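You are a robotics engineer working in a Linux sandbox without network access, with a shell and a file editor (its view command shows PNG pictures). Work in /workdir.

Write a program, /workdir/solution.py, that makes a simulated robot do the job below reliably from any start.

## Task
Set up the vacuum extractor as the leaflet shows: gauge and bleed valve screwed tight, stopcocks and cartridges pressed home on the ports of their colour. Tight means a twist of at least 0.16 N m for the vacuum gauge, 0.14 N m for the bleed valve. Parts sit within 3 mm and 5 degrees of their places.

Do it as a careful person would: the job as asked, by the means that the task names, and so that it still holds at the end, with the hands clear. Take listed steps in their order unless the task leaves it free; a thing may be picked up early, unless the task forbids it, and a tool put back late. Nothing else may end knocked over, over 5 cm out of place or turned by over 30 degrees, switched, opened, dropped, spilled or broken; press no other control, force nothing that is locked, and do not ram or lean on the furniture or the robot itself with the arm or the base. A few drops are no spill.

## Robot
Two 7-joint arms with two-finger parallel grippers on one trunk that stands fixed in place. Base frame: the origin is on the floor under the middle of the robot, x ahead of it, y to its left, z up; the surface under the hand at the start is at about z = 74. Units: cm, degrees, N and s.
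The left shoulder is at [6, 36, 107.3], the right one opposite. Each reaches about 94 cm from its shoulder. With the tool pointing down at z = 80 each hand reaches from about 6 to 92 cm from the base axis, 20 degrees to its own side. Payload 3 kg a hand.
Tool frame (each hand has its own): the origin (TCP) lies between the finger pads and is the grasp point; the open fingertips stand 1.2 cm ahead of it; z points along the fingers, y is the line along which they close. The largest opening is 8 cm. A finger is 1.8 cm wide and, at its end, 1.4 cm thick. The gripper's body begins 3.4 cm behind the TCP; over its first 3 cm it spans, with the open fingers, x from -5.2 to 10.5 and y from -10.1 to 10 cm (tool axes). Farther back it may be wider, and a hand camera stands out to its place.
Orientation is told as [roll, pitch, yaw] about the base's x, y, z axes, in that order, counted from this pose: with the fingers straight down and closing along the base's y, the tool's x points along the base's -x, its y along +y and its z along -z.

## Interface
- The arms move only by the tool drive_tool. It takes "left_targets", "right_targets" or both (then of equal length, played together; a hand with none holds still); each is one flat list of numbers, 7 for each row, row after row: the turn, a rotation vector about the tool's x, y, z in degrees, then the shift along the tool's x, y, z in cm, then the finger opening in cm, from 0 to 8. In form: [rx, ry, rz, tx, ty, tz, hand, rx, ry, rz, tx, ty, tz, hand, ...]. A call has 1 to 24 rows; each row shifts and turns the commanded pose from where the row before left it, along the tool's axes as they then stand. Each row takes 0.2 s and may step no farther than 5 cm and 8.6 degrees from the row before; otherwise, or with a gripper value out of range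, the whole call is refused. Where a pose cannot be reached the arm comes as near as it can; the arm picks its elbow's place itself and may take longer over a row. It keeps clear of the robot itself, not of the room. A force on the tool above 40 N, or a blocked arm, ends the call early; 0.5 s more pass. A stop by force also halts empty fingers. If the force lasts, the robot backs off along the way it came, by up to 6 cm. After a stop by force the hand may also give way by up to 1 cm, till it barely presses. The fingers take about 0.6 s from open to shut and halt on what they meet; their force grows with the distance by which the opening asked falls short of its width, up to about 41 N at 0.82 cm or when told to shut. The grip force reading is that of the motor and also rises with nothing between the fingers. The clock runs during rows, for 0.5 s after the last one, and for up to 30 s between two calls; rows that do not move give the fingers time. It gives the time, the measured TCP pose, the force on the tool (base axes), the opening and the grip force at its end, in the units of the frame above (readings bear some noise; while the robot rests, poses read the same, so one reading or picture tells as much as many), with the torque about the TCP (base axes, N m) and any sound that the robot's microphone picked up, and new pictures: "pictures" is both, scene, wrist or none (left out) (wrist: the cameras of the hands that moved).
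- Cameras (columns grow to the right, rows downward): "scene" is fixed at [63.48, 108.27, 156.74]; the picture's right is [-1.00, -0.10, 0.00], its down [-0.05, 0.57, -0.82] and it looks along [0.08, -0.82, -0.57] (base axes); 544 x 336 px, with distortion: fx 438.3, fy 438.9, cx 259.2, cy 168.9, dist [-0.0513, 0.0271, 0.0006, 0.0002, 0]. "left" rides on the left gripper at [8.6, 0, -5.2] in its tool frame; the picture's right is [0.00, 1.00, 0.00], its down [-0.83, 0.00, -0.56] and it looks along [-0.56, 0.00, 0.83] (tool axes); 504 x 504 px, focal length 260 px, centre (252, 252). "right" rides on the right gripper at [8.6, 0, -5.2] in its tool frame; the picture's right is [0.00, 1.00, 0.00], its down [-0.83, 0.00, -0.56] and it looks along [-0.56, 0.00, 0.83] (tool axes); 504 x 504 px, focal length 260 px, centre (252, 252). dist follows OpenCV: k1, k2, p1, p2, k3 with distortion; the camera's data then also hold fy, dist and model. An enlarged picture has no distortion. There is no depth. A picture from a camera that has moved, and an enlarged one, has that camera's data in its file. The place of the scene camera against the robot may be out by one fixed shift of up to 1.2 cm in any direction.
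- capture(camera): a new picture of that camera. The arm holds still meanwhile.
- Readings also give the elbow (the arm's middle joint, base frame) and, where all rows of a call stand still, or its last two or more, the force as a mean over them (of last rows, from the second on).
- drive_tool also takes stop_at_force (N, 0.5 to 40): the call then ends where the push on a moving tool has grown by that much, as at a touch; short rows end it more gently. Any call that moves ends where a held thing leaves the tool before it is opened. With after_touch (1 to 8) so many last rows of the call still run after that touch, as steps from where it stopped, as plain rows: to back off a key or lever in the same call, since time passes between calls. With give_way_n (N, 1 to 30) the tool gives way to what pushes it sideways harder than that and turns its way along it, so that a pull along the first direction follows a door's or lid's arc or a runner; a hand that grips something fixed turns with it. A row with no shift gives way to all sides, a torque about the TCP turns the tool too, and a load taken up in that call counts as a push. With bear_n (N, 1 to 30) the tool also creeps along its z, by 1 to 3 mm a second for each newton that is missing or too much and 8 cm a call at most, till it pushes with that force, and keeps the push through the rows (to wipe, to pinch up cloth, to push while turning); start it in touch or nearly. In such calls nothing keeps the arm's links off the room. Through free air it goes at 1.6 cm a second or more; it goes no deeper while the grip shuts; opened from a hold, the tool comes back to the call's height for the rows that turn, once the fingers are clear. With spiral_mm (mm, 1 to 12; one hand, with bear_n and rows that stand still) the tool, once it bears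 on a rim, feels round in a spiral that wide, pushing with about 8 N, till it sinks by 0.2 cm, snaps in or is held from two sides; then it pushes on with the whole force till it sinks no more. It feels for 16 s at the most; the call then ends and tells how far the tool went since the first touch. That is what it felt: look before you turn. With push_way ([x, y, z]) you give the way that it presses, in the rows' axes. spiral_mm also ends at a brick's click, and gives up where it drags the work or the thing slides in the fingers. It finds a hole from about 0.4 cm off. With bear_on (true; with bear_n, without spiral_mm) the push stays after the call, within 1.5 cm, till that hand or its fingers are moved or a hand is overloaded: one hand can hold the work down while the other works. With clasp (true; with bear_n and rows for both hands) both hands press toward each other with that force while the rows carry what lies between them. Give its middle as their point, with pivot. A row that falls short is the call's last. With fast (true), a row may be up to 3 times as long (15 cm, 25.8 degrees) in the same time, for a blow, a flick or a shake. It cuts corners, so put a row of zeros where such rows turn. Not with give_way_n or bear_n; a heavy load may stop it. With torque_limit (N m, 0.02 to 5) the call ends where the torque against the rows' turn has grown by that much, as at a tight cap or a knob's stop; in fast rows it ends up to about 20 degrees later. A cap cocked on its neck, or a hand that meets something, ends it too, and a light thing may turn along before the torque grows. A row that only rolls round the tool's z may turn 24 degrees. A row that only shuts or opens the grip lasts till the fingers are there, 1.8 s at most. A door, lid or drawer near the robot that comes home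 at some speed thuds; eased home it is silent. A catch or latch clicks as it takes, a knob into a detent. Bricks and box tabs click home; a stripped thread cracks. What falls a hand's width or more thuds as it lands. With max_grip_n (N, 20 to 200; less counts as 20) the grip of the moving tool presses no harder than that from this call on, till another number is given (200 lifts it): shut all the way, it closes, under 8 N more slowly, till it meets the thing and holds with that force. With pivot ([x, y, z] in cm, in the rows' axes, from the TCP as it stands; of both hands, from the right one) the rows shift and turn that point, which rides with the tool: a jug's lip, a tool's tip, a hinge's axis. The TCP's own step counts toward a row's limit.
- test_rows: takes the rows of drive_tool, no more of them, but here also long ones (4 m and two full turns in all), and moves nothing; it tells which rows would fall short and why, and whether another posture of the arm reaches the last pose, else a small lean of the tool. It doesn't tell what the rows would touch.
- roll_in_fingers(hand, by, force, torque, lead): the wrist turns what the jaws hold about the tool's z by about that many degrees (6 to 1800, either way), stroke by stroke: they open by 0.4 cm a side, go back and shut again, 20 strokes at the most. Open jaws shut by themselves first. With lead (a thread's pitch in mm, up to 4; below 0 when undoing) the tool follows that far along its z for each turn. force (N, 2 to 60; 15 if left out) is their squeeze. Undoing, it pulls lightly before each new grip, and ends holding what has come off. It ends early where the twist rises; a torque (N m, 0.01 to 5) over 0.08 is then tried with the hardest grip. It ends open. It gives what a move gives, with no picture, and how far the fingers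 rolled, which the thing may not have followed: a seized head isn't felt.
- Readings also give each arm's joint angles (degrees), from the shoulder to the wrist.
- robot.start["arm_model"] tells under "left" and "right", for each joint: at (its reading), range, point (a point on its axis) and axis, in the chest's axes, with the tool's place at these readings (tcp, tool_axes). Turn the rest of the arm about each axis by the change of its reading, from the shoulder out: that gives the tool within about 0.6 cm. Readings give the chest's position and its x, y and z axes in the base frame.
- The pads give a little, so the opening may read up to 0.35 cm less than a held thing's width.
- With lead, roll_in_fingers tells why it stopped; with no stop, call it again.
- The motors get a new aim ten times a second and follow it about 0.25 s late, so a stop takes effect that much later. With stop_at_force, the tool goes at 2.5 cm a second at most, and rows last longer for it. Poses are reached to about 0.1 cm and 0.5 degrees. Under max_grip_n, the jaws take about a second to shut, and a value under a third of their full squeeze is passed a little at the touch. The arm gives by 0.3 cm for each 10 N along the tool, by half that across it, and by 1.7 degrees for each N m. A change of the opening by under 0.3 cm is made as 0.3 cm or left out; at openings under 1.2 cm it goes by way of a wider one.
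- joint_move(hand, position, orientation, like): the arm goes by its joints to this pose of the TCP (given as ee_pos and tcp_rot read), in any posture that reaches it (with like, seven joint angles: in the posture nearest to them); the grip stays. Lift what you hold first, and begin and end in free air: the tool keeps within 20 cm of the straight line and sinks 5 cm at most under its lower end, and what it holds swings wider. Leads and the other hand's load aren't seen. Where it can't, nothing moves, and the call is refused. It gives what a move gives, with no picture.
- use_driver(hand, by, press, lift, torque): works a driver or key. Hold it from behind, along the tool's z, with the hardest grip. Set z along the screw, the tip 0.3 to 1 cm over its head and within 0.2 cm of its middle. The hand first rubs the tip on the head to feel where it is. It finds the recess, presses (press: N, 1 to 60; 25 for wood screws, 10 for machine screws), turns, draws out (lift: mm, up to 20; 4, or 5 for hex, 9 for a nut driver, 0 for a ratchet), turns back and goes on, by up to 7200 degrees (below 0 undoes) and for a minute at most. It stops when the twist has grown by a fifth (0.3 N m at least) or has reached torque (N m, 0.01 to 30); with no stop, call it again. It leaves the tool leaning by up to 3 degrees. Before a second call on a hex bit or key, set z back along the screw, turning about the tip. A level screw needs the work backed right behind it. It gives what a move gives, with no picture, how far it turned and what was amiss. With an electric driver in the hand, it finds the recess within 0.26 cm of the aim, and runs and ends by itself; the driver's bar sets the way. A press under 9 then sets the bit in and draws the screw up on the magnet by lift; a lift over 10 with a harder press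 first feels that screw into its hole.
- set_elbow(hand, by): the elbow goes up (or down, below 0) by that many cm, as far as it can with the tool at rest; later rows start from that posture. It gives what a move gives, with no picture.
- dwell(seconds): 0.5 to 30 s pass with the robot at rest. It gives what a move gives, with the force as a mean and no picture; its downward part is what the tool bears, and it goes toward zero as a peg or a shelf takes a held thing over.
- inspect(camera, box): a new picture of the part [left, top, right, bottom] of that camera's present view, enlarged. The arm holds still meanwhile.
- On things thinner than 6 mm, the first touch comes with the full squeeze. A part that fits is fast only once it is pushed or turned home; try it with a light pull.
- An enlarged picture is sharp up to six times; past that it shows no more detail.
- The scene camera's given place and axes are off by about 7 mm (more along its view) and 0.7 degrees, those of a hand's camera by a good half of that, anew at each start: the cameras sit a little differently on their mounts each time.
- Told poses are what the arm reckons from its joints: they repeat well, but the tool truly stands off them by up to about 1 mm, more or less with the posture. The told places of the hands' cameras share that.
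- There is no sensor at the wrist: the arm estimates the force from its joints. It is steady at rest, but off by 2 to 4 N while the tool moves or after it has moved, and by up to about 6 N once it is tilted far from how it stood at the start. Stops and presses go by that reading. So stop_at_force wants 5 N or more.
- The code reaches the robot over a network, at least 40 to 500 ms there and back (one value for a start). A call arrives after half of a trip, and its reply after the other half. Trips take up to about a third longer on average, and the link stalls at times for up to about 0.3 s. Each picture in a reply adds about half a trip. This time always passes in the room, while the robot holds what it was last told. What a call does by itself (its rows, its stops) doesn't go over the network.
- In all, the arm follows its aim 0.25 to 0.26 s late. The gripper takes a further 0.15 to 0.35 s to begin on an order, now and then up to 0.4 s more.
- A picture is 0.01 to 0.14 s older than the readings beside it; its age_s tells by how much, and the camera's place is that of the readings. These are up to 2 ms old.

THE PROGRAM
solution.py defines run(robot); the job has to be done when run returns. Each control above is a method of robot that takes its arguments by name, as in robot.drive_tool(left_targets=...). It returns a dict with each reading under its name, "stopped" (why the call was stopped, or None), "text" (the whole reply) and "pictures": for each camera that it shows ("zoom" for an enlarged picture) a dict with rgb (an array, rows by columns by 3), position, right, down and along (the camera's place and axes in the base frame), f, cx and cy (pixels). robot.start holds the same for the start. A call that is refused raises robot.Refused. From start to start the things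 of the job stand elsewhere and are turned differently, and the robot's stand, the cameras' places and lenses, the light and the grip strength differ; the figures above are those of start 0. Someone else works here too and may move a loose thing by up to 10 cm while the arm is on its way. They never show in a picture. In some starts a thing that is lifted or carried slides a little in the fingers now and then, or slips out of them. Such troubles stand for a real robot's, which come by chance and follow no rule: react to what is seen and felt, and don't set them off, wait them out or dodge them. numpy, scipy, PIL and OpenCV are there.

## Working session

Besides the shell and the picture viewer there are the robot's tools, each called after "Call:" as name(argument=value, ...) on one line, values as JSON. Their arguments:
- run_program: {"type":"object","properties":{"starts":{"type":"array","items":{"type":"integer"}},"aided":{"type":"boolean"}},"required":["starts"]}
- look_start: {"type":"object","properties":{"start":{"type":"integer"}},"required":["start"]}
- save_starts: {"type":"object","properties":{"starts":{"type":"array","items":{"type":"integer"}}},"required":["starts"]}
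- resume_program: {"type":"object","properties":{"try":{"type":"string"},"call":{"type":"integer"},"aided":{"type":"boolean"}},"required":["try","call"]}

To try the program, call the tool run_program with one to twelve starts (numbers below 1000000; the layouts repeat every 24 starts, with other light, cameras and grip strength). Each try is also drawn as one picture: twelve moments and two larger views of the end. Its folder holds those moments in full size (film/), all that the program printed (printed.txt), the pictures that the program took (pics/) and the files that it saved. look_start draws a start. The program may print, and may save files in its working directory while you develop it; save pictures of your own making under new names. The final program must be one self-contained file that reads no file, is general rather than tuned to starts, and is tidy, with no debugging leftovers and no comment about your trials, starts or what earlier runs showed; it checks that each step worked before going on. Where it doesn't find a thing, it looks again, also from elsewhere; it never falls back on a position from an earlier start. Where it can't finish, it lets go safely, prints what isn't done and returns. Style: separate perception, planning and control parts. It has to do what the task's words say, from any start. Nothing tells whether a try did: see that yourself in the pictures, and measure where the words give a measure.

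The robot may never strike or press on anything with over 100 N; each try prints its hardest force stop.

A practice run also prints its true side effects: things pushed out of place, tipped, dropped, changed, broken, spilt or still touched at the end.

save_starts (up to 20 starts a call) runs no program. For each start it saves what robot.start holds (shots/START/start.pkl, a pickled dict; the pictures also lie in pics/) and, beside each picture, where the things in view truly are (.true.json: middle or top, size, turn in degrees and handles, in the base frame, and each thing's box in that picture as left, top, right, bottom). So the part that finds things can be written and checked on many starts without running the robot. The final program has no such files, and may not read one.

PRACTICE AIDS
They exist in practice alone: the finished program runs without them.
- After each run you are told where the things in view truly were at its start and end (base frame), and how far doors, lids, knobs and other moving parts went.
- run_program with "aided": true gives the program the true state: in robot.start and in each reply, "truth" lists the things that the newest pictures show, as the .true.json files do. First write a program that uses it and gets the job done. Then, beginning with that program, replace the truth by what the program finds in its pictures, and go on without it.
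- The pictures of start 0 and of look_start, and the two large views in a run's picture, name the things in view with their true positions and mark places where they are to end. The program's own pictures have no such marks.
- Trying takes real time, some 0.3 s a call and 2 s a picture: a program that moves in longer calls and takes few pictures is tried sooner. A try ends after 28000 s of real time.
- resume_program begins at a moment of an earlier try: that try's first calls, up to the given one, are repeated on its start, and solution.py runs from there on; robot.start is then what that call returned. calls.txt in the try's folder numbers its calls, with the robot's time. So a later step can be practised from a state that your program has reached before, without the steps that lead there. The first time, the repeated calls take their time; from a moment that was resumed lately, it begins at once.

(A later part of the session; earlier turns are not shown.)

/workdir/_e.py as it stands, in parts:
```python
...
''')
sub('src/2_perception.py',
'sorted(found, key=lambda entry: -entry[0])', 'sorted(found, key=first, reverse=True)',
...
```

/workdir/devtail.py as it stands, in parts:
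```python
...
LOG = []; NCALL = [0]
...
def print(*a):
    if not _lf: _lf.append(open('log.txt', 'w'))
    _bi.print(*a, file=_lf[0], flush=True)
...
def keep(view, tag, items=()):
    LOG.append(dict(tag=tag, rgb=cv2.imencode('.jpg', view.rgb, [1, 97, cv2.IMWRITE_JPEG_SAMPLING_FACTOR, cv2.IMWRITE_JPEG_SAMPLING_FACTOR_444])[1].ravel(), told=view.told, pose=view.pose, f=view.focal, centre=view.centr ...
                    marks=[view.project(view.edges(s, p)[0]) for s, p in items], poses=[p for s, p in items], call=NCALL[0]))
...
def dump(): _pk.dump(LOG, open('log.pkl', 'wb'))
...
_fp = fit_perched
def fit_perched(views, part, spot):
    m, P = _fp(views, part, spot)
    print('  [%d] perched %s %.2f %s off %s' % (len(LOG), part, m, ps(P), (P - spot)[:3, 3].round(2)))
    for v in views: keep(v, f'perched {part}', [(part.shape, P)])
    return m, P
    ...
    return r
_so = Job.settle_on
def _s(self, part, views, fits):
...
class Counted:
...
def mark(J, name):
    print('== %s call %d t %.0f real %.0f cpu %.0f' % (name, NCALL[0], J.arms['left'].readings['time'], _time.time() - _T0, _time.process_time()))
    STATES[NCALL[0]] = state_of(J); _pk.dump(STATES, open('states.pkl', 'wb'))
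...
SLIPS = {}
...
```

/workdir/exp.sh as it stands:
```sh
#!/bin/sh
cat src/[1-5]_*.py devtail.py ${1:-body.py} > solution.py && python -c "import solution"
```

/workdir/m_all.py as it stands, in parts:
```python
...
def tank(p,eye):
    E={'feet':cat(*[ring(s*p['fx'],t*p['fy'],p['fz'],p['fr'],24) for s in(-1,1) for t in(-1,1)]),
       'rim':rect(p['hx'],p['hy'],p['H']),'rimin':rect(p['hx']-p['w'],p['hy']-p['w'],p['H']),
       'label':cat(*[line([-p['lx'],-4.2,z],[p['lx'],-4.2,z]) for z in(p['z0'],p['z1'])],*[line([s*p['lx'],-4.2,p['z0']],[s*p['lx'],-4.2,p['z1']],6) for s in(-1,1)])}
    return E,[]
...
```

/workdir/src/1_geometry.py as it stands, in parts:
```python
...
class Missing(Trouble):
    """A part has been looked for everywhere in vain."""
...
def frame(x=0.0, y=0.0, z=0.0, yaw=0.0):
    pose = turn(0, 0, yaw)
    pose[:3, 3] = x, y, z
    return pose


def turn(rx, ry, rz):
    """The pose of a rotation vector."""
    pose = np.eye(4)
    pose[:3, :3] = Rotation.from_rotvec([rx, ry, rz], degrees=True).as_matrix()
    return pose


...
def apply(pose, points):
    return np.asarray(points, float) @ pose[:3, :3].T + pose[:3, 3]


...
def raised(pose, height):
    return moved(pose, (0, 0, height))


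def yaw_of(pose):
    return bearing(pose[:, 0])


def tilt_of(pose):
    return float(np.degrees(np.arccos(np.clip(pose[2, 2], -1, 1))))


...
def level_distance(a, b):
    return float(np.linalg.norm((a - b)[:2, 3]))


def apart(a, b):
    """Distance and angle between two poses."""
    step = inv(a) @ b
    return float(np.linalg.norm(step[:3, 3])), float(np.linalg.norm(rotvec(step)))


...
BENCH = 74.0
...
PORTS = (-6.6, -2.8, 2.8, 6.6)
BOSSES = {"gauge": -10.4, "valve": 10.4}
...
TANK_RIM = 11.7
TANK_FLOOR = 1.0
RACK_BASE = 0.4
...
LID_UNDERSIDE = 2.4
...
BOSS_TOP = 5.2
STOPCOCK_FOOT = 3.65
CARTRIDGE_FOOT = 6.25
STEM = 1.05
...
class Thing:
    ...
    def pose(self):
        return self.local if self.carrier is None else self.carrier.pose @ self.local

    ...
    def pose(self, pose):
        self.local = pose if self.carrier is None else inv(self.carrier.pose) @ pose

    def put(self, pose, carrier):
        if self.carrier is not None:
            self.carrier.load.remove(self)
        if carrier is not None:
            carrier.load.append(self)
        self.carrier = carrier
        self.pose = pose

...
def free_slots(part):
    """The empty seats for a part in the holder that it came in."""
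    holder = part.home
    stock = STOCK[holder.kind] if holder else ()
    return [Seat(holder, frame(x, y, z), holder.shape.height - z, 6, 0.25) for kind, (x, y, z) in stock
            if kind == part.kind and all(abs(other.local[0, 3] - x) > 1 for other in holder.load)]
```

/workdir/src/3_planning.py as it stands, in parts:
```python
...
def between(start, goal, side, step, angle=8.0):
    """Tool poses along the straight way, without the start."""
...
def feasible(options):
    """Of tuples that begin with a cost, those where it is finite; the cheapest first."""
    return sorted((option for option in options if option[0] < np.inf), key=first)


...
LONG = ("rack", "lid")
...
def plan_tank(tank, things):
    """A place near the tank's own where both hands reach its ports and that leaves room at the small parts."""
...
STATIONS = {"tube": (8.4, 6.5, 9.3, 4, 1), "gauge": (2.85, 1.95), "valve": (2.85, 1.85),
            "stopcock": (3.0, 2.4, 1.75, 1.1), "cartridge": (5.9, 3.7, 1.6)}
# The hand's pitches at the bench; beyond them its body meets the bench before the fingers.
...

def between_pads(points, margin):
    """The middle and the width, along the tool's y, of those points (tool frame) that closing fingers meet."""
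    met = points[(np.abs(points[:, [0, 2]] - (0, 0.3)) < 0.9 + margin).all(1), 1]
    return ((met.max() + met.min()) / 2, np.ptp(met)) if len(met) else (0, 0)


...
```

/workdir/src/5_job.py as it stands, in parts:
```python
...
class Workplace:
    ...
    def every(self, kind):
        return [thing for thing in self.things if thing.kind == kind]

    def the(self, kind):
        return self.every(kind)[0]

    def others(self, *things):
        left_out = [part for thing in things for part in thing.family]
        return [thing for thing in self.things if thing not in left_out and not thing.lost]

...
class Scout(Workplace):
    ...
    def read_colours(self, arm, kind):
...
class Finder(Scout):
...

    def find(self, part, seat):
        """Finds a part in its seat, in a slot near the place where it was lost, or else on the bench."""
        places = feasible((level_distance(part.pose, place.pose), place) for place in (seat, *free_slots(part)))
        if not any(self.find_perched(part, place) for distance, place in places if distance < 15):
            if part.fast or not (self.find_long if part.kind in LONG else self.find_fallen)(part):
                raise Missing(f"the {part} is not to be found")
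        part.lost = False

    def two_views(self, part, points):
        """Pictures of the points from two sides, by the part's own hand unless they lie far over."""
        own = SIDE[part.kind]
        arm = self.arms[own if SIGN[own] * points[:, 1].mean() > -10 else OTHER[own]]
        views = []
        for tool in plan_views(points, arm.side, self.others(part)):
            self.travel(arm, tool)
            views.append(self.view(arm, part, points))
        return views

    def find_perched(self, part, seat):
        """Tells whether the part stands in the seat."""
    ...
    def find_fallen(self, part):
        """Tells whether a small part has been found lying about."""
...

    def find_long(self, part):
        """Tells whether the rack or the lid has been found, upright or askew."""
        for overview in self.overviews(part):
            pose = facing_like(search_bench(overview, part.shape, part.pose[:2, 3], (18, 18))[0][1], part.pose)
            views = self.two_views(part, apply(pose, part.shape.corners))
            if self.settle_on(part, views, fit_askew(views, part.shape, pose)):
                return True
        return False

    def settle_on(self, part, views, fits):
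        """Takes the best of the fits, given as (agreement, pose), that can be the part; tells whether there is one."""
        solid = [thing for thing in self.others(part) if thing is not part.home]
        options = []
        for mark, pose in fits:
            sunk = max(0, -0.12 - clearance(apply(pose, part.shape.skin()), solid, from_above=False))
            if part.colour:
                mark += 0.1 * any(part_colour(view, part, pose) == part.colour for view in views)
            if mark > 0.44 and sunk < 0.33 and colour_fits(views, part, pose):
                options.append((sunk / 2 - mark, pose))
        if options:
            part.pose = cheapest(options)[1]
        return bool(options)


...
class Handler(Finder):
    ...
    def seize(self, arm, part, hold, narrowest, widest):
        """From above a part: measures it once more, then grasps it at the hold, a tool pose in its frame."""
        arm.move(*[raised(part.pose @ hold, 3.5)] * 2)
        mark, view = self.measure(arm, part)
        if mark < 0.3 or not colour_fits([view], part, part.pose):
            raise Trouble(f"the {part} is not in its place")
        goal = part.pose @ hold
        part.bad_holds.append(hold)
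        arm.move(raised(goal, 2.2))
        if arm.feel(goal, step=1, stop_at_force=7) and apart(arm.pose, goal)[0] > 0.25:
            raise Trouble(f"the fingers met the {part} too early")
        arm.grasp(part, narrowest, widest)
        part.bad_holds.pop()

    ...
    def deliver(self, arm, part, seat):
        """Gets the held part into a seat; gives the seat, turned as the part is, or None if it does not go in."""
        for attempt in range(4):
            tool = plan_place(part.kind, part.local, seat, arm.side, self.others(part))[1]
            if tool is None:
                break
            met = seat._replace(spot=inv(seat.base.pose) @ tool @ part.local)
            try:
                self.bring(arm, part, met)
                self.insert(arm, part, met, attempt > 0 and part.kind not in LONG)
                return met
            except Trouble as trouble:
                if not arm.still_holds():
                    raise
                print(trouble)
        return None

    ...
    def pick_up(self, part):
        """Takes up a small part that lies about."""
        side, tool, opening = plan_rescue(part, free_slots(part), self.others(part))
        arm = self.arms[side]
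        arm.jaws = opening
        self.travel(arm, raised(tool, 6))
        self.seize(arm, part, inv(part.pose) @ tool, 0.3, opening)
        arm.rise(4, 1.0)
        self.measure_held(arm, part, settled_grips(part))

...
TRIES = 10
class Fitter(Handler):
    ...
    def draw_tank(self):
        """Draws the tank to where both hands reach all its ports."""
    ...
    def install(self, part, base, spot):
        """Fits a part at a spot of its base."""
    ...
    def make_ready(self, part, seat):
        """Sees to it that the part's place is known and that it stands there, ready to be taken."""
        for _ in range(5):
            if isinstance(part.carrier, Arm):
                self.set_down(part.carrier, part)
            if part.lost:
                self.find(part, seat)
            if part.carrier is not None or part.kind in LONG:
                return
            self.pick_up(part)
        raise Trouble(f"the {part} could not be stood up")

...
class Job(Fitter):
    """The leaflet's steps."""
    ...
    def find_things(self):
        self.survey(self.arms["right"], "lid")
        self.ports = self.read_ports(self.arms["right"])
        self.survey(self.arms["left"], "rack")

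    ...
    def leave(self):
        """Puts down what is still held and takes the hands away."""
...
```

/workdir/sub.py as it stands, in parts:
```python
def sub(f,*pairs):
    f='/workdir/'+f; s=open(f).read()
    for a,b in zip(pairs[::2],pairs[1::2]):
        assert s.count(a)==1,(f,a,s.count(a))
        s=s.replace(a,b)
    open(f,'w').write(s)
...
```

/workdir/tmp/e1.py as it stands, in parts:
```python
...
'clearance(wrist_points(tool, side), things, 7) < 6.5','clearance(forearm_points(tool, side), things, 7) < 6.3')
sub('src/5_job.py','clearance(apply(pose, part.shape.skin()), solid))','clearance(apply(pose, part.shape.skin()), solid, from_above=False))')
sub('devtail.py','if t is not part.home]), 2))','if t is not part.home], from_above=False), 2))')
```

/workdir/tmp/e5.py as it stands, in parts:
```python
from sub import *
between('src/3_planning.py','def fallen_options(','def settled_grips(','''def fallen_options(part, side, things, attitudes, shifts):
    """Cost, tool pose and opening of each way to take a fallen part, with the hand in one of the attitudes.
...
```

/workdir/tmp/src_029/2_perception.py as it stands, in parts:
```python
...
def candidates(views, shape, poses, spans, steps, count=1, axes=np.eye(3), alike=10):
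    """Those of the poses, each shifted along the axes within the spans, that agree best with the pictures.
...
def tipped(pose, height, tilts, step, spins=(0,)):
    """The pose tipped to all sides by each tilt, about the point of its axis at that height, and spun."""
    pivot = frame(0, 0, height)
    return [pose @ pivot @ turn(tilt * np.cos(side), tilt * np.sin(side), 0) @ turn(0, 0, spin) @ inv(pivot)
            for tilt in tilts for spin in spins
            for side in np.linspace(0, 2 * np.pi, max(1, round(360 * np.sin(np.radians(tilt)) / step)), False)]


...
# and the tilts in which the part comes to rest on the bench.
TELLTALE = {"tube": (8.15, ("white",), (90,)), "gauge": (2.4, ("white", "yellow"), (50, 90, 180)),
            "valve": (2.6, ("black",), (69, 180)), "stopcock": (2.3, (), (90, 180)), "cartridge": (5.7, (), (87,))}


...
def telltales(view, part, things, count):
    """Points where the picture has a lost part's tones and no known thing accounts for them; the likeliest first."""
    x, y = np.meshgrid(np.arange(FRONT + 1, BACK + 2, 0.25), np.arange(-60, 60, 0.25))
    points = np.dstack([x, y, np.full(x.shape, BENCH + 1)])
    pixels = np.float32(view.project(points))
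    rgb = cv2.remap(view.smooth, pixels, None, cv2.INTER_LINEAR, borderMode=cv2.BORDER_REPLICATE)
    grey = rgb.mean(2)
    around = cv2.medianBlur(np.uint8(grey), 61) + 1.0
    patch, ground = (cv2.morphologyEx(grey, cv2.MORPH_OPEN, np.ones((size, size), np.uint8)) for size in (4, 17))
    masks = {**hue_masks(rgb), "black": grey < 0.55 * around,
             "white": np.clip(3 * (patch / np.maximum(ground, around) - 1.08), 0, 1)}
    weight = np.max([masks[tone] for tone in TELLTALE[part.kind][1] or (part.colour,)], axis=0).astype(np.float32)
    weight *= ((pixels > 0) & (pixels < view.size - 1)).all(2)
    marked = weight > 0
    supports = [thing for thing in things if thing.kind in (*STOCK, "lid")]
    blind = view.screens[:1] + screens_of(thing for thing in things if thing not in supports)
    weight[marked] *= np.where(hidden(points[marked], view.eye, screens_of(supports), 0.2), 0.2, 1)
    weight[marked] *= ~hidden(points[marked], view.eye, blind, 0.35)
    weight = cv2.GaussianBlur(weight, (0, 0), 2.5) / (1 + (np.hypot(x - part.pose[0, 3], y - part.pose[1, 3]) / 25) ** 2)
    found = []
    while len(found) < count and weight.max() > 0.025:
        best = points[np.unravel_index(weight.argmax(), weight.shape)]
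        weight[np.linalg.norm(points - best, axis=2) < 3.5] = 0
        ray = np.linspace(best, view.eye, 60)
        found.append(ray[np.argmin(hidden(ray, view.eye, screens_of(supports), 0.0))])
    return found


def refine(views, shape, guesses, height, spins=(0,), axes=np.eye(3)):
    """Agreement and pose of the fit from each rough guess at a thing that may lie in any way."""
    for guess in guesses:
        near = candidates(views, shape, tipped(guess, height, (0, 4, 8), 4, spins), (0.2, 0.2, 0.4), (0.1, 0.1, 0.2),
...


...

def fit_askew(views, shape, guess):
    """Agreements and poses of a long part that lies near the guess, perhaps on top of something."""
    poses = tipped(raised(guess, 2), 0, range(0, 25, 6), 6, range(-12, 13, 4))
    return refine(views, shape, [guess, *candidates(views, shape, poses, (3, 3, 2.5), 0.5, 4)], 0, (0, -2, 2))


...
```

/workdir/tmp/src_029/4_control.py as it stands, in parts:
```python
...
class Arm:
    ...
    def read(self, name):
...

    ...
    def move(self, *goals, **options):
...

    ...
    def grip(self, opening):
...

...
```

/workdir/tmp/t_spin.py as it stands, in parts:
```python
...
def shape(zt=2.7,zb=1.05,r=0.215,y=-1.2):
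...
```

```bash
cd /workdir && cat > tmp/e6.py <<'EOF'
from sub import *
between('src/2_perception.py','def fit_askew(','def fit_perched(','''# The angles by which the long parts may come to rest rolled about their length.
ROLLS = {"lid": (0, 20, -20), "rack": (0, 20, -20, 45, -45, 75, -75, 106, -106)}


def fit_askew(views, shape, guesses):
    """Agreements and poses of a long part that lies within about 1 cm and 10 degrees of one of the guesses."""
    middle = shape.height / 2
    near = [candidates(views, shape, tipped(guess, middle, (0, 5, 10), 5, (-4, 0, 4)), (0.8, 0.8, 1.2), 0.4)[0]
            for guess in guesses]
    return sorted(refine(views, shape, near, middle, (0, -2, 2)), key=first, reverse=True)


def search_askew(views, part):
    """Agreements and poses of a long part that has come down near its last place, perhaps on top of something."""
    centre = frame(*part.pose[:2, 3], BENCH + 9, yaw_of(part.pose))
    poses = [centre @ turn(0, 0, yaw) @ turn(0, pitch, 0) @ turn(roll, 0, 0) @ frame(0, 0, -part.shape.height / 2)
             for yaw in range(-88, 89, 8) for pitch in (0, 10, -10, 20, -20, 32, -32) for roll in ROLLS[part.kind]]
    return fit_askew(views, part.shape, candidates(views, part.shape, poses, (14, 14, 8), 1.2, 10, alike=25))


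''')
sub('src/2_perception.py','''TELLTALE = {"tube": (8.15, ("white",), (90,)), "gauge": (2.4, ("white", "yellow"), (50, 90, 180)),
            "valve": (2.6, ("black",), (69, 180)), "stopcock": (2.3, (), (90, 180)), "cartridge": (5.7, (), (87,))}
''','''TELLTALE = {"tube": (8.15, ("white",), (0, 90, 180)), "gauge": (2.4, ("white", "yellow"), (50, 90, 180)),
            "valve": (2.6, ("black",), (69, 180)), "stopcock": (2.3, (), (90, 180)),
            "cartridge": (5.7, (), (87, 180))}
''','''    weight = cv2.GaussianBlur(weight, (0, 0), 2.5) / (1 + (np.hypot(x - part.pose[0, 3], y - part.pose[1, 3]) / 25) ** 2)
''','''    distance = np.hypot(x - part.pose[0, 3], y - part.pose[1, 3])
    weight = cv2.GaussianBlur(weight, (0, 0), 2.5) / (1 + (distance / 25) ** 2)
''')
sub('src/3_planning.py','''            "stopcock": (3.0, 2.4, 1.75, 1.1), "cartridge": (5.9, 3.7, 1.6)}''','''            "stopcock": (3.0, 2.4, 1.75, 1.1), "cartridge": (5.9, 3.7, 1.6), "rack": (8.6, 9.4, 7.6)}''',
'''def between_pads(''','''def has_fallen_over(part):
    """Tells whether a part has to be stood up before it can be taken by its usual grip."""
    return part.carrier is None and part.kind in STATIONS and (part.kind not in LONG or tilt_of(part.pose) > 40)


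def between_pads(''')
between('src/5_job.py','    def find(self, part, seat):','    def two_views(','''    def find(self, part, seat):
        """Finds a part in its seat, in a slot near the place where it was lost, or else lying about."""
        found = part.kind in LONG and self.find_long(part)
        places = feasible((level_distance(part.pose, place.pose), place) for place in (seat, *free_slots(part))
                          if not found or apart(part.pose, place.pose)[0] < 1.5)
        found |= any(self.find_perched(part, place) for distance, place in places if distance < 15)
        if not found and (part.fast or part.kind in LONG or not self.find_fallen(part)):
            raise Missing(f"the {part} is not to be found")
        part.lost = False

''')
between('src/5_job.py','    def find_long(self, part):','    def settle_on(','''    def find_long(self, part):
        """Tells whether the rack or the lid has been found, upright or askew."""
        overviews = self.overviews(part)
        for pair in zip(overviews, overviews):
            marks, poses = zip(*search_askew(pair, part))
            if marks[0] > 0.42:
                views = [*pair, *self.two_views(part, apply(poses[0], part.shape.corners))]
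                if self.settle_on(part, views, fit_askew(views, part.shape, poses[:3])):
                    return True
        return False

''')
sub('src/5_job.py','''        arm.move(*[raised(part.pose @ hold, 3.5)] * 2)
''','''        part.bad_holds.append(hold)
        arm.move(*[raised(part.pose @ hold, 3.5)] * 2)
''','''        goal = part.pose @ hold
        part.bad_holds.append(hold)
''','''        goal = part.pose @ hold
''','''            if part.carrier is not None or part.kind in LONG:
''','''            if not has_fallen_over(part):
''','"""Takes up a small part that lies about."""','"""Takes up a part that has fallen over."""',
'''        except Trouble as trouble:
            print(f"{trouble}; not done''','''        except Exception as trouble:
            print(f"{trouble}; not done''')
sub('devtail.py','''_so = Job.settle_on''','''_sa = search_askew
def search_askew(views, part):
    r = _sa(views, part); print('  [%d] askew' % len(LOG), [(round(m, 2), apply(p, (0, 0, part.shape.height / 2)).round(1).tolist(), round(yaw_of(p)), round(tilt_of(p))) for m, p in r[:2]])
    for v in views: keep(v, 'askew', [(part.shape, r[0][1])])
    return r
_so = Job.settle_on''')
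EOF
python -c "exec(open('tmp/e6.py').read())"; grep -n "def plan_lay" -A24 src/3_planning.py; grep -n "def laying_pitch" -A12 src/3_planning.py; ./exp.sh && echo ok
```

```text
347:def plan_lay(kind, grip, side, things):
348-    """The tool pose that puts a held part on a clear patch of the bench, so that its own hand can take it well."""
349-    _, pitch, z = laying_pitch(kind, grip)
350-    spots = [np.array([x, y * SIGN[SIDE[kind]], z]) for x in range(60, 78, 3) for y in range(-6, 43, 3)]
351-    spots = feasible((spot[0] / 10 - room_at(spot, things), spot)
352-                     for spot in spots if reach_margin(tool_at(spot, -60 * SIGN[side]), side) > 3)
353-    options = []
354-    for (cost, spot), yaw in itertools.product(spots[:12], range(0, 360, 20)):
355-        tool = tool_at(spot, yaw, pitch)
356-        pose = tool @ grip
357-        if clearance(apply(raised(pose, 1.2), SHAPES[kind].skin(1.0)), things) > 1:
358-            again = tool if kind in LONG else tool_at(spot + (0, 0, 1), bearing(pose[:, 2]), max(PITCHES))
359-            cost += pose_cost(tool, side, 8.0, things) + pose_cost(again, SIDE[kind], 8.0, things)
360-            options.append((cost, tool))
361-    tool = cheapest(options)[1]
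362-    if tool is None:
363-        raise Trouble(f"no clear patch for the {kind}")
364-    return tool
365-
366-
367-def room_at(spot, things):
368-    """The level distance, up to 14 cm, from a spot to the nearest thing."""
369-    return min([14, *(np.linalg.norm((thing.points(1.5) - spot)[:, :2], axis=1).min() for thing in things)])
370-
371-
335:def laying_pitch(kind, grip):
336-    """The hand's pitch for putting a held part on the bench, the TCP's height there, and how ill the part then lies."""
337-    body = apply(grip, SHAPES[kind].skin())
338-    options = []
339-    for pitch in range(-54, 55, 2):
340-        tool = tool_at((0, 0, 0), 0, pitch)
341-        part, hand = (apply(tool, points)[:, 2].min() for points in (body, hand_points(3.0)))
342-        misfit = abs(tilt_of(tool @ grip) - (0 if kind in LONG else 90)) + abs(pitch) / 50
343-        options.append((misfit + 40 * max(0, part - hand), pitch, BENCH + max(0.03 - part, 0.15 - hand)))
344-    return cheapest(options)
345-
346-
347-def plan_lay(kind, grip, side, things):
ok
```

```bash
cd /workdir && cat > tmp/b2.py <<'EOF'
SEED = 2; MODES = ['rt', 'lg', 's', 's', 'c']; TRIES = 4

def run(robot):
    J = Job(Counted(robot)); rng = np.random.default_rng(int(abs(robot.start['left_ee_pos'][0]) * 1000) + SEED)
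    mode = MODES[int(rng.integers(len(MODES)))]; print('MODE', mode); fails = []
    def attempt(part, base, spot, slip):
        if len(fails) > 1: return
        if slip: SLIPS[part] = int(rng.choice([1, 2, 3, 4, 5, 6, 7, 8, 9, 10, 11, 13] if part.kind not in LONG else [6, 8, 10, 11, 12, 13, 14]))
        try: J.install(part, base, spot); print('RESULT ok', part, 'slip' if slip else ''); return True
        except Exception:
            print('RESULT FAIL', part, _tb.format_exc()[-300:]); SLIPS.pop(part, None); fails.append(part)
            J.leave(); part.lost = False
            if part.carrier is not None: part.put(part.pose, None)
    try:
        J.find_things(); J.draw_tank(); tank, rack, lid = map(J.the, ('tank', 'rack', 'lid'))
        if 'r' in mode or 't' in mode or apart(plan_tank(tank, J.others(tank, rack)), tank.pose)[0] > 3:
            if attempt(rack, tank, frame(0, 0, TANK_FLOOR), 'r' in mode) and 't' in mode:
                for tube, x in list(zip(J.every('tube'), sorted(PORTS, key=abs)))[:3]: attempt(tube, rack, frame(x, 0, RACK_BASE), True)
        if set(mode) & set('lgsc'):
            J.draw_tank()
            if attempt(lid, tank, frame(0, 0, TANK_RIM - LID_UNDERSIDE), 'l' in mode):
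                if 'g' in mode:
                    if rack.carrier is None: pass
                    for kind, x in BOSSES.items(): attempt(J.the(kind), lid, frame(x, 0, BOSS_TOP - STEM), True)
                if 's' in mode or 'c' in mode:
                    J.read_colours(J.arms['right'], 'stopcock'); ok = []
                    for part in sorted(J.every('stopcock'), key=lambda part: J.ports[part.colour])[:3]:
                        if attempt(part, lid, frame(J.ports[part.colour], 0, STOPCOCK_FOOT), 's' in mode): ok.append(part.colour)
                    if 'c' in mode:
                        J.read_colours(J.arms['right'], 'cartridge')
                        for part in sorted(J.every('cartridge'), key=lambda part: J.ports[part.colour]):
                            if part.colour in ok: attempt(part, lid, frame(J.ports[part.colour], 0, CARTRIDGE_FOOT), True)
        J.leave(); print('DONE')
    except Exception:
        print(_tb.format_exc()[-900:])
    mark(J, 'end'); dump()
EOF
./exp.sh tmp/b2.py && echo ok
```

```text
ok
```

Call:
run_program(starts=[110,111,112,113,114,115,116,117,118,119])

```text
start 110: the program ran to its end; ended at 759 s after 250 calls; force stops 1, the hardest at 40 N; side effects: none; picture: runs/030_start110/film.png
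truly, at the start (base frame, cm): extractor tank middle [77.8, 2.6, 79.8], turned -109.0 degrees; collection rack middle [65.5, 31.8, 79.0], turned -100.0 degrees; collection tube middle [86.1, 37.4, 79.3], turned -88.0 degrees; collection tube middle [86.2, 32.9, 79.3], turned -88.0 degrees; collection tube middle [86.4, 28.4, 79.3], turned -88.0 degrees; collection tube middle [86.6, 23.9, 79.3], turned -88.0 degrees; extractor lid middle [58.4, -22.5, 76.6], turned -90.0 degrees; vacuum gauge middle [79.2, 25.7, 76.5], turned -113.0 degrees; bleed valve middle [76.8, 20.2, 76.4], turned -113.0 degrees; red stopcock middle [65.7, -20.7, 76.3], turned -92.0 degrees; yellow stopcock middle [66.0, -11.7, 76.3], turned -92.0 degrees; green stopcock middle [65.6, -25.2, 76.3], turned -92.0 degrees; blue stopcock middle [65.9, -16.2, 76.3], turned -92.0 degrees; red extraction cartridge middle [80.7, -21.7, 78.2], turned -86.0 degrees; yellow extraction cartridge middle [81.4, -30.7, 78.2], turned -86.0 degrees; green extraction cartridge middle [80.4, -17.2, 78.2], turned -86.0 degrees
truly, at the end (base frame, cm): extractor tank middle [62.8, 5.2, 79.8], turned -110.0 degrees; collection rack middle [65.5, 31.8, 79.0], turned -100.0 degrees; collection tube middle [86.1, 37.4, 79.3], turned -88.0 degrees; collection tube middle [86.2, 32.9, 79.3], turned -88.0 degrees; collection tube middle [86.4, 28.4, 79.3], turned -88.0 degrees; collection tube middle [86.6, 23.9, 79.3], turned -88.0 degrees; extractor lid middle [62.8, 5.2, 85.9], turned -110.0 degrees; vacuum gauge middle [79.2, 25.7, 76.5], turned -113.0 degrees; bleed valve middle [76.8, 20.2, 76.4], turned -113.0 degrees; red stopcock middle [59.8, -40.7, 74.5], turned 10.0 degrees; yellow stopcock middle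 [63.4, 7.9, 88.7], turned -110.0 degrees; green stopcock middle [61.5, 2.7, 88.7], turned -110.0 degrees; blue stopcock middle [65.9, -16.2, 76.3], turned -92.0 degrees; red extraction cartridge middle [80.7, -21.7, 78.2], turned -86.0 degrees; yellow extraction cartridge middle [81.4, -30.7, 78.2], turned -86.0 degrees; green extraction cartridge middle [80.4, -17.2, 78.2], turned -86.0 degrees

start 111: the program ran to its end; ended at 297 s after 100 calls; force stops 0; side effects: none; picture: runs/030_start111/film.png
truly, at the start (base frame, cm): extractor tank middle [70.6, 5.0, 79.8], turned -106.0 degrees; collection rack middle [59.2, 32.2, 79.0], turned -87.0 degrees; collection tube middle [83.9, 38.8, 79.3], turned -87.0 degrees; collection tube middle [84.1, 34.3, 79.3], turned -87.0 degrees; collection tube middle [84.3, 29.8, 79.3], turned -87.0 degrees; collection tube middle [84.6, 25.3, 79.3], turned -87.0 degrees; extractor lid middle [62.0, -25.8, 76.6], turned -96.0 degrees; vacuum gauge middle [68.5, 35.7, 76.5], turned -82.0 degrees; bleed valve middle [69.3, 29.8, 76.4], turned -82.0 degrees; red stopcock middle [75.6, -25.8, 76.3], turned -80.0 degrees; yellow stopcock middle [73.9, -16.9, 76.3], turned -80.0 degrees; green stopcock middle [76.4, -30.2, 76.3], turned -80.0 degrees; blue stopcock middle [74.8, -21.3, 76.3], turned -80.0 degrees; red extraction cartridge middle [88.3, -17.8, 78.2], turned -117.0 degrees; yellow extraction cartridge middle [84.2, -25.8, 78.2], turned -117.0 degrees; green extraction cartridge middle [90.4, -13.8, 78.2], turned -117.0 degrees
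truly, at the end (base frame, cm): extractor tank middle [67.8, 2.0, 79.8], turned -100.0 degrees; collection rack middle [54.4, 20.4, 75.8], turned -92.0 degrees; collection tube middle [83.9, 38.8, 79.3], turned -87.0 degrees; collection tube middle [84.1, 34.3, 79.3], turned -87.0 degrees; collection tube middle [84.3, 29.8, 79.3], turned -87.0 degrees; collection tube middle [84.6, 25.3, 79.3], turned -87.0 degrees; extractor lid middle [62.0, -25.8, 76.6], turned -96.0 degrees; vacuum gauge middle [68.5, 35.7, 76.5], turned -82.0 degrees; bleed valve middle [69.2, 29.8, 76.4], turned -82.0 degrees; red stopcock middle [75.6, -25.8, 76.3], turned -80.0 degrees; yellow stopcock middle [73.9, -16.9, 76.3], turned -80.0 degrees; green stopcock middle [76.4, -30.2, 76.3], turned -80.0 degrees; blue stopcock middle [74.8, -21.3, 76.3], turned -80.0 degrees; red extraction cartridge middle [88.3, -17.8, 78.2], turned -117.0 degrees; yellow extraction cartridge middle [84.2, -25.8, 78.2], turned -117.0 degrees; green extraction cartridge middle [90.4, -13.8, 78.2], turned -117.0 degrees

start 112: the program ran to its end; ended at 360 s after 182 calls; force stops 0; side effects: none; picture: runs/030_start112/film.png
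truly, at the start (base frame, cm): extractor tank middle [73.2, 9.9, 79.8], turned -88.0 degrees; collection rack middle [58.8, 34.0, 79.0], turned -93.0 degrees; collection tube middle [83.3, 33.8, 79.3], turned -88.0 degrees; collection tube middle [83.4, 29.3, 79.3], turned -88.0 degrees; collection tube middle [83.6, 24.8, 79.3], turned -88.0 degrees; collection tube middle [83.8, 20.3, 79.3], turned -88.0 degrees; extractor lid middle [62.2, -28.8, 76.6], turned -76.0 degrees; vacuum gauge middle [70.7, 36.1, 76.5], turned -107.0 degrees; bleed valve middle [69.0, 30.4, 76.4], turned -107.0 degrees; red stopcock middle [73.2, -18.2, 76.3], turned -100.0 degrees; yellow stopcock middle [74.9, -9.3, 76.3], turned -100.0 degrees; green stopcock middle [72.4, -22.6, 76.3], turned -100.0 degrees; blue stopcock middle [74.0, -13.8, 76.3], turned -100.0 degrees; red extraction cartridge middle [86.3, -20.2, 78.2], turned -57.0 degrees; yellow extraction cartridge middle [91.2, -27.7, 78.2], turned -57.0 degrees; green extraction cartridge middle [83.8, -16.4, 78.2], turned -57.0 degrees
truly, at the end (base frame, cm): extractor tank middle [65.8, 8.9, 79.8], turned -70.0 degrees; collection rack middle [58.8, 34.0, 79.0], turned -93.0 degrees; collection tube middle [83.3, 33.8, 79.3], turned -88.0 degrees; collection tube middle [83.4, 29.3, 79.3], turned -88.0 degrees; collection tube middle [83.6, 24.8, 79.3], turned -88.0 degrees; collection tube middle [83.8, 20.3, 79.3], turned -88.0 degrees; extractor lid middle [65.8, 9.0, 85.9], turned -70.0 degrees; vacuum gauge middle [70.7, 36.1, 76.5], turned -107.0 degrees; bleed valve middle [69.0, 30.4, 76.4], turned -107.0 degrees; red stopcock middle [63.2, 15.0, 88.7], turned -70.0 degrees; yellow stopcock middle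 [64.5, 11.5, 88.7], turned -69.0 degrees; green stopcock middle [66.4, 6.2, 88.7], turned -70.0 degrees; blue stopcock middle [74.0, -13.8, 76.3], turned -100.0 degrees; red extraction cartridge middle [86.3, -20.2, 78.2], turned -57.0 degrees; yellow extraction cartridge middle [91.2, -27.7, 78.2], turned -57.0 degrees; green extraction cartridge middle [83.8, -16.4, 78.2], turned -57.0 degrees

start 113: the program ran to its end; ended at 377 s after 92 calls; force stops 0; side effects: none; picture: runs/030_start113/film.png
truly, at the start (base frame, cm): extractor tank middle [74.7, 5.7, 79.8], turned -109.0 degrees; collection rack middle [61.8, 34.6, 79.0], turned -97.0 degrees; collection tube middle [82.2, 38.5, 79.3], turned -103.0 degrees; collection tube middle [81.2, 34.1, 79.3], turned -103.0 degrees; collection tube middle [80.2, 29.7, 79.3], turned -103.0 degrees; collection tube middle [79.2, 25.3, 79.3], turned -103.0 degrees; extractor lid middle [60.3, -26.3, 76.6], turned -88.0 degrees; vacuum gauge middle [71.9, 28.6, 76.5], turned -95.0 degrees; bleed valve middle [71.4, 22.6, 76.4], turned -95.0 degrees; red stopcock middle [73.7, -20.8, 76.3], turned -94.0 degrees; yellow stopcock middle [74.2, -11.8, 76.3], turned -94.0 degrees; green stopcock middle [73.4, -25.3, 76.3], turned -94.0 degrees; blue stopcock middle [74.0, -16.3, 76.3], turned -94.0 degrees; red extraction cartridge middle [82.0, -22.1, 78.2], turned -86.0 degrees; yellow extraction cartridge middle [82.7, -31.1, 78.2], turned -86.0 degrees; green extraction cartridge middle [81.6, -17.6, 78.2], turned -86.0 degrees
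truly, at the end (base frame, cm): extractor tank middle [64.9, 5.0, 79.8], turned -100.0 degrees; collection rack middle [62.0, 34.7, 79.0], turned -97.0 degrees; collection tube middle [82.2, 38.5, 79.3], turned -103.0 degrees; collection tube middle [81.2, 34.1, 79.3], turned -103.0 degrees; collection tube middle [80.2, 29.7, 79.3], turned -103.0 degrees; collection tube middle [79.2, 25.3, 79.3], turned -103.0 degrees; extractor lid middle [60.3, -26.3, 76.6], turned -88.0 degrees; vacuum gauge middle [71.9, 28.6, 76.5], turned -95.0 degrees; bleed valve middle [71.4, 22.6, 76.4], turned -95.0 degrees; red stopcock middle [73.7, -20.8, 76.3], turned -94.0 degrees; yellow stopcock middle [74.2, -11.8, 76.3], turned -94.0 degrees; green stopcock middle [73.4, -25.3, 76.3], turned -94.0 degrees; blue stopcock middle [74.0, -16.3, 76.3], turned -94.0 degrees; red extraction cartridge middle [82.0, -22.1, 78.2], turned -86.0 degrees; yellow extraction cartridge middle [82.7, -31.1, 78.2], turned -86.0 degrees; green extraction cartridge middle [81.6, -17.6, 78.2], turned -86.0 degrees

start 114: the program ran to its end; ended at 771 s after 262 calls; force stops 0; side effects: none; picture: runs/030_start114/film.png
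truly, at the start (base frame, cm): extractor tank middle [76.9, 2.6, 79.8], turned -70.0 degrees; collection rack middle [60.4, 28.1, 79.0], turned -79.0 degrees; collection tube middle [83.0, 34.1, 79.3], turned -85.0 degrees; collection tube middle [83.4, 29.7, 79.3], turned -85.0 degrees; collection tube middle [83.7, 25.2, 79.3], turned -85.0 degrees; collection tube middle [84.1, 20.7, 79.3], turned -85.0 degrees; extractor lid middle [62.0, -26.0, 76.6], turned -90.0 degrees; vacuum gauge middle [75.9, 33.6, 76.5], turned -113.0 degrees; bleed valve middle [73.7, 28.0, 76.4], turned -113.0 degrees; red stopcock middle [74.1, -26.0, 76.3], turned -59.0 degrees; yellow stopcock middle [69.5, -18.3, 76.3], turned -59.0 degrees; green stopcock middle [76.4, -29.9, 76.3], turned -59.0 degrees; blue stopcock middle [71.8, -22.1, 76.3], turned -59.0 degrees; red extraction cartridge middle [86.8, -18.9, 78.2], turned -98.0 degrees; yellow extraction cartridge middle [85.6, -27.8, 78.2], turned -98.0 degrees; green extraction cartridge middle [87.4, -14.5, 78.2], turned -98.0 degrees
truly, at the end (base frame, cm): extractor tank middle [68.0, 3.0, 79.8], turned -80.0 degrees; collection rack middle [68.0, 2.9, 80.0], turned -80.0 degrees; collection tube middle [67.5, 5.6, 80.2], turned -69.0 degrees; collection tube middle [68.5, 0.2, 80.2], turned -69.0 degrees; collection tube middle [66.9, 9.3, 80.2], turned 9.0 degrees; collection tube middle [84.1, 20.7, 79.3], turned -85.0 degrees; extractor lid middle [62.0, -26.0, 76.6], turned -90.0 degrees; vacuum gauge middle [75.9, 33.6, 76.5], turned -113.0 degrees; bleed valve middle [73.7, 28.0, 76.4], turned -113.0 degrees; red stopcock middle [74.1, -26.0, 76.3], turned -59.0 degrees; yellow stopcock middle [69.5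, -18.3, 76.3], turned -59.0 degrees; green stopcock middle [76.4, -29.9, 76.3], turned -59.0 degrees; blue stopcock middle [71.8, -22.1, 76.3], turned -59.0 degrees; red extraction cartridge middle [86.8, -18.9, 78.2], turned -98.0 degrees; yellow extraction cartridge middle [85.6, -27.8, 78.2], turned -98.0 degrees; green extraction cartridge middle [87.4, -14.5, 78.2], turned -98.0 degrees

start 115: the program ran to its end; ended at 345 s after 101 calls; force stops 0; side effects: none; picture: runs/030_start115/film.png
truly, at the start (base frame, cm): extractor tank middle [71.6, 4.7, 79.8], turned -86.0 degrees; collection rack middle [60.3, 30.1, 79.0], turned -92.0 degrees; collection tube middle [81.2, 39.2, 79.3], turned -93.0 degrees; collection tube middle [81.1, 34.7, 79.3], turned -93.0 degrees; collection tube middle [80.9, 30.2, 79.3], turned -93.0 degrees; collection tube middle [80.7, 25.7, 79.3], turned -93.0 degrees; extractor lid middle [63.4, -27.6, 76.6], turned -101.0 degrees; vacuum gauge middle [70.4, 32.7, 76.5], turned -80.0 degrees; bleed valve middle [71.5, 26.8, 76.4], turned -80.0 degrees; red stopcock middle [73.0, -24.2, 76.3], turned -91.0 degrees; yellow stopcock middle [73.2, -15.2, 76.3], turned -91.0 degrees; green stopcock middle [72.9, -28.7, 76.3], turned -91.0 degrees; blue stopcock middle [73.1, -19.7, 76.3], turned -91.0 degrees; red extraction cartridge middle [82.1, -13.9, 78.2], turned -81.0 degrees; yellow extraction cartridge middle [83.6, -22.8, 78.2], turned -81.0 degrees; green extraction cartridge middle [81.4, -9.5, 78.2], turned -81.0 degrees
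truly, at the end (base frame, cm): extractor tank middle [67.5, 3.2, 79.8], turned -89.0 degrees; collection rack middle [63.9, 28.0, 79.0], turned -90.0 degrees; collection tube middle [81.2, 39.2, 79.3], turned -93.0 degrees; collection tube middle [81.1, 34.7, 79.3], turned -93.0 degrees; collection tube middle [80.9, 30.2, 79.3], turned -93.0 degrees; collection tube middle [80.7, 25.7, 79.3], turned -93.0 degrees; extractor lid middle [63.4, -27.6, 76.6], turned -101.0 degrees; vacuum gauge middle [70.4, 32.8, 76.5], turned -83.0 degrees; bleed valve middle [71.5, 26.8, 76.4], turned -80.0 degrees; red stopcock middle [73.0, -24.2, 76.3], turned -91.0 degrees; yellow stopcock middle [73.2, -15.2, 76.3], turned -91.0 degrees; green stopcock middle [72.9, -28.7, 76.3], turned -91.0 degrees; blue stopcock middle [73.1, -19.7, 76.3], turned -91.0 degrees; red extraction cartridge middle [82.1, -13.9, 78.2], turned -81.0 degrees; yellow extraction cartridge middle [83.6, -22.8, 78.2], turned -81.0 degrees; green extraction cartridge middle [81.4, -9.5, 78.2], turned -81.0 degrees

start 116: the program ran to its end; ended at 233 s after 84 calls; force stops 0; side effects: none; picture: runs/030_start116/film.png
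truly, at the start (base frame, cm): extractor tank middle [78.2, 6.8, 79.8], turned -118.0 degrees; collection rack middle [57.6, 33.5, 79.0], turned -91.0 degrees; collection tube middle [87.8, 41.0, 79.3], turned -99.0 degrees; collection tube middle [87.1, 36.5, 79.3], turned -99.0 degrees; collection tube middle [86.4, 32.1, 79.3], turned -99.0 degrees; collection tube middle [85.7, 27.6, 79.3], turned -99.0 degrees; extractor lid middle [59.9, -15.7, 76.6], turned -86.0 degrees; vacuum gauge middle [74.0, 33.3, 76.5], turned -71.0 degrees; bleed valve middle [75.9, 27.6, 76.4], turned -71.0 degrees; red stopcock middle [70.2, -26.6, 76.3], turned -88.0 degrees; yellow stopcock middle [69.9, -17.6, 76.3], turned -88.0 degrees; green stopcock middle [70.4, -31.0, 76.3], turned -88.0 degrees; blue stopcock middle [70.0, -22.1, 76.3], turned -88.0 degrees; red extraction cartridge middle [79.3, -24.3, 78.2], turned -97.0 degrees; yellow extraction cartridge middle [78.2, -33.2, 78.2], turned -97.0 degrees; green extraction cartridge middle [79.9, -19.8, 78.2], turned -97.0 degrees
truly, at the end (base frame, cm): extractor tank middle [67.9, 5.0, 79.8], turned -80.0 degrees; collection rack middle [54.4, 29.8, 75.8], turned -87.0 degrees; collection tube middle [87.8, 41.0, 79.3], turned -99.0 degrees; collection tube middle [87.1, 36.5, 79.3], turned -99.0 degrees; collection tube middle [86.4, 32.1, 79.3], turned -99.0 degrees; collection tube middle [85.7, 27.6, 79.3], turned -99.0 degrees; extractor lid middle [59.9, -15.7, 76.6], turned -86.0 degrees; vacuum gauge middle [74.0, 33.3, 76.5], turned -71.0 degrees; bleed valve middle [75.9, 27.6, 76.4], turned -71.0 degrees; red stopcock middle [70.2, -26.6, 76.3], turned -88.0 degrees; yellow stopcock middle [69.9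, -17.6, 76.3], turned -88.0 degrees; green stopcock middle [70.4, -31.0, 76.3], turned -88.0 degrees; blue stopcock middle [70.0, -22.1, 76.3], turned -88.0 degrees; red extraction cartridge middle [79.3, -24.3, 78.2], turned -97.0 degrees; yellow extraction cartridge middle [78.2, -33.2, 78.2], turned -97.0 degrees; green extraction cartridge middle [79.9, -19.8, 78.2], turned -97.0 degrees

start 117: the program ran to its end; ended at 377 s after 92 calls; force stops 0; side effects: none; picture: runs/030_start117/film.png
truly, at the start (base frame, cm): extractor tank middle [71.0, 8.9, 79.8], turned -86.0 degrees; collection rack middle [60.5, 32.4, 79.0], turned -88.0 degrees; collection tube middle [81.0, 41.1, 79.3], turned -54.0 degrees; collection tube middle [83.7, 37.5, 79.3], turned -54.0 degrees; collection tube middle [86.4, 33.8, 79.3], turned -54.0 degrees; collection tube middle [89.0, 30.2, 79.3], turned -54.0 degrees; extractor lid middle [59.3, -25.3, 76.6], turned -89.0 degrees; vacuum gauge middle [71.7, 33.2, 76.5], turned -107.0 degrees; bleed valve middle [69.9, 27.4, 76.4], turned -107.0 degrees; red stopcock middle [68.1, -20.4, 76.3], turned -88.0 degrees; yellow stopcock middle [67.9, -11.4, 76.3], turned -88.0 degrees; green stopcock middle [68.2, -24.9, 76.3], turned -88.0 degrees; blue stopcock middle [68.0, -15.9, 76.3], turned -88.0 degrees; red extraction cartridge middle [86.5, -13.5, 78.2], turned -117.0 degrees; yellow extraction cartridge middle [82.5, -21.6, 78.2], turned -117.0 degrees; green extraction cartridge middle [88.6, -9.5, 78.2], turned -117.0 degrees
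truly, at the end (base frame, cm): extractor tank middle [63.8, 6.1, 79.8], turned -110.0 degrees; collection rack middle [60.5, 33.0, 79.0], turned -88.0 degrees; collection tube middle [81.0, 41.1, 79.3], turned -54.0 degrees; collection tube middle [83.7, 37.5, 79.3], turned -54.0 degrees; collection tube middle [86.4, 33.8, 79.3], turned -54.0 degrees; collection tube middle [89.0, 30.2, 79.3], turned -54.0 degrees; extractor lid middle [59.3, -25.3, 76.6], turned -89.0 degrees; vacuum gauge middle [71.7, 33.2, 76.5], turned -107.0 degrees; bleed valve middle [69.9, 27.4, 76.4], turned -107.0 degrees; red stopcock middle [68.1, -20.4, 76.3], turned -88.0 degrees; yellow stopcock middle [67.9, -11.4, 76.3], turned -88.0 degrees; green stopcock middle [68.2, -24.9, 76.3], turned -88.0 degrees; blue stopcock middle [68.0, -15.9, 76.3], turned -88.0 degrees; red extraction cartridge middle [86.5, -13.5, 78.2], turned -117.0 degrees; yellow extraction cartridge middle [82.5, -21.6, 78.2], turned -117.0 degrees; green extraction cartridge middle [88.6, -9.5, 78.2], turned -117.0 degrees

start 118: the program ran to its end; ended at 648 s after 302 calls; force stops 0; side effects: none; picture: runs/030_start118/film.png
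truly, at the start (base frame, cm): extractor tank middle [75.7, 4.8, 79.8], turned -68.0 degrees; collection rack middle [58.2, 30.5, 79.0], turned -90.0 degrees; collection tube middle [84.2, 39.6, 79.3], turned -91.0 degrees; collection tube middle [84.1, 35.1, 79.3], turned -91.0 degrees; collection tube middle [84.1, 30.6, 79.3], turned -91.0 degrees; collection tube middle [84.0, 26.1, 79.3], turned -91.0 degrees; extractor lid middle [58.8, -21.1, 76.6], turned -95.0 degrees; vacuum gauge middle [70.7, 37.4, 76.5], turned -63.0 degrees; bleed valve middle [73.5, 32.1, 76.4], turned -63.0 degrees; red stopcock middle [76.3, -26.7, 76.3], turned -60.0 degrees; yellow stopcock middle [71.9, -18.9, 76.3], turned -60.0 degrees; green stopcock middle [78.6, -30.6, 76.3], turned -60.0 degrees; blue stopcock middle [74.1, -22.8, 76.3], turned -60.0 degrees; red extraction cartridge middle [86.9, -19.0, 78.2], turned -98.0 degrees; yellow extraction cartridge middle [85.7, -27.9, 78.2], turned -98.0 degrees; green extraction cartridge middle [87.5, -14.5, 78.2], turned -98.0 degrees
truly, at the end (base frame, cm): extractor tank middle [68.0, 5.0, 79.8], turned -70.0 degrees; collection rack middle [58.2, 30.5, 79.0], turned -90.0 degrees; collection tube middle [84.2, 39.6, 79.3], turned -91.0 degrees; collection tube middle [84.1, 35.1, 79.3], turned -91.0 degrees; collection tube middle [84.1, 30.6, 79.3], turned -91.0 degrees; collection tube middle [84.0, 26.1, 79.3], turned -91.0 degrees; extractor lid middle [68.1, 5.1, 85.9], turned -70.0 degrees; vacuum gauge middle [70.7, 37.4, 76.5], turned -63.0 degrees; bleed valve middle [73.5, 32.1, 76.4], turned -63.0 degrees; red stopcock middle [65.4, 11.2, 88.7], turned -69.0 degrees; yellow stopcock middle [66.7,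 7.6, 88.7], turned -71.0 degrees; green stopcock middle [68.6, 2.3, 88.7], turned -70.0 degrees; blue stopcock middle [74.1, -22.8, 76.3], turned -61.0 degrees; red extraction cartridge middle [65.8, 11.3, 93.3], turned -81.0 degrees; yellow extraction cartridge middle [67.1, 7.8, 93.3], turned -65.0 degrees; green extraction cartridge middle [69.0, 2.5, 93.3], turned -70.0 degrees

start 119: the program ran to its end; ended at 394 s after 96 calls; force stops 0; side effects: none; picture: runs/030_start119/film.png
truly, at the start (base frame, cm): extractor tank middle [79.2, 4.8, 79.8], turned -63.0 degrees; collection rack middle [59.6, 36.7, 79.0], turned -98.0 degrees; collection tube middle [81.5, 43.1, 79.3], turned -75.0 degrees; collection tube middle [82.6, 38.8, 79.3], turned -75.0 degrees; collection tube middle [83.8, 34.4, 79.3], turned -75.0 degrees; collection tube middle [84.9, 30.1, 79.3], turned -75.0 degrees; extractor lid middle [62.3, -27.2, 76.6], turned -79.0 degrees; vacuum gauge middle [69.8, 29.6, 76.5], turned -74.0 degrees; bleed valve middle [71.4, 23.9, 76.4], turned -74.0 degrees; red stopcock middle [74.5, -24.4, 76.3], turned -79.0 degrees; yellow stopcock middle [72.7, -15.6, 76.3], turned -79.0 degrees; green stopcock middle [75.4, -28.9, 76.3], turned -79.0 degrees; blue stopcock middle [73.6, -20.0, 76.3], turned -79.0 degrees; red extraction cartridge middle [87.4, -19.7, 78.2], turned -113.0 degrees; yellow extraction cartridge middle [83.9, -28.0, 78.2], turned -113.0 degrees; green extraction cartridge middle [89.1, -15.5, 78.2], turned -113.0 degrees
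truly, at the end (base frame, cm): extractor tank middle [67.9, 4.8, 79.8], turned -70.0 degrees; collection rack middle [59.4, 36.9, 79.0], turned -98.0 degrees; collection tube middle [81.5, 43.1, 79.3], turned -75.0 degrees; collection tube middle [82.6, 38.8, 79.3], turned -75.0 degrees; collection tube middle [83.8, 34.4, 79.3], turned -75.0 degrees; collection tube middle [84.9, 30.1, 79.3], turned -75.0 degrees; extractor lid middle [62.3, -27.2, 76.6], turned -79.0 degrees; vacuum gauge middle [69.8, 29.6, 76.5], turned -74.0 degrees; bleed valve middle [71.4, 23.9, 76.4], turned -74.0 degrees; red stopcock middle [74.5, -24.4, 76.3], turned -79.0 degrees; yellow stopcock middle [72.7, -15.6, 76.3], turned -79.0 degrees; green stopcock middle [75.4, -28.9, 76.3], turned -79.0 degrees; blue stopcock middle [73.6, -20.0, 76.3], turned -79.0 degrees; red extraction cartridge middle [87.4, -19.7, 78.2], turned -113.0 degrees; yellow extraction cartridge middle [83.9, -28.0, 78.2], turned -113.0 degrees; green extraction cartridge middle [89.1, -15.5, 78.2], turned -113.0 degrees
```

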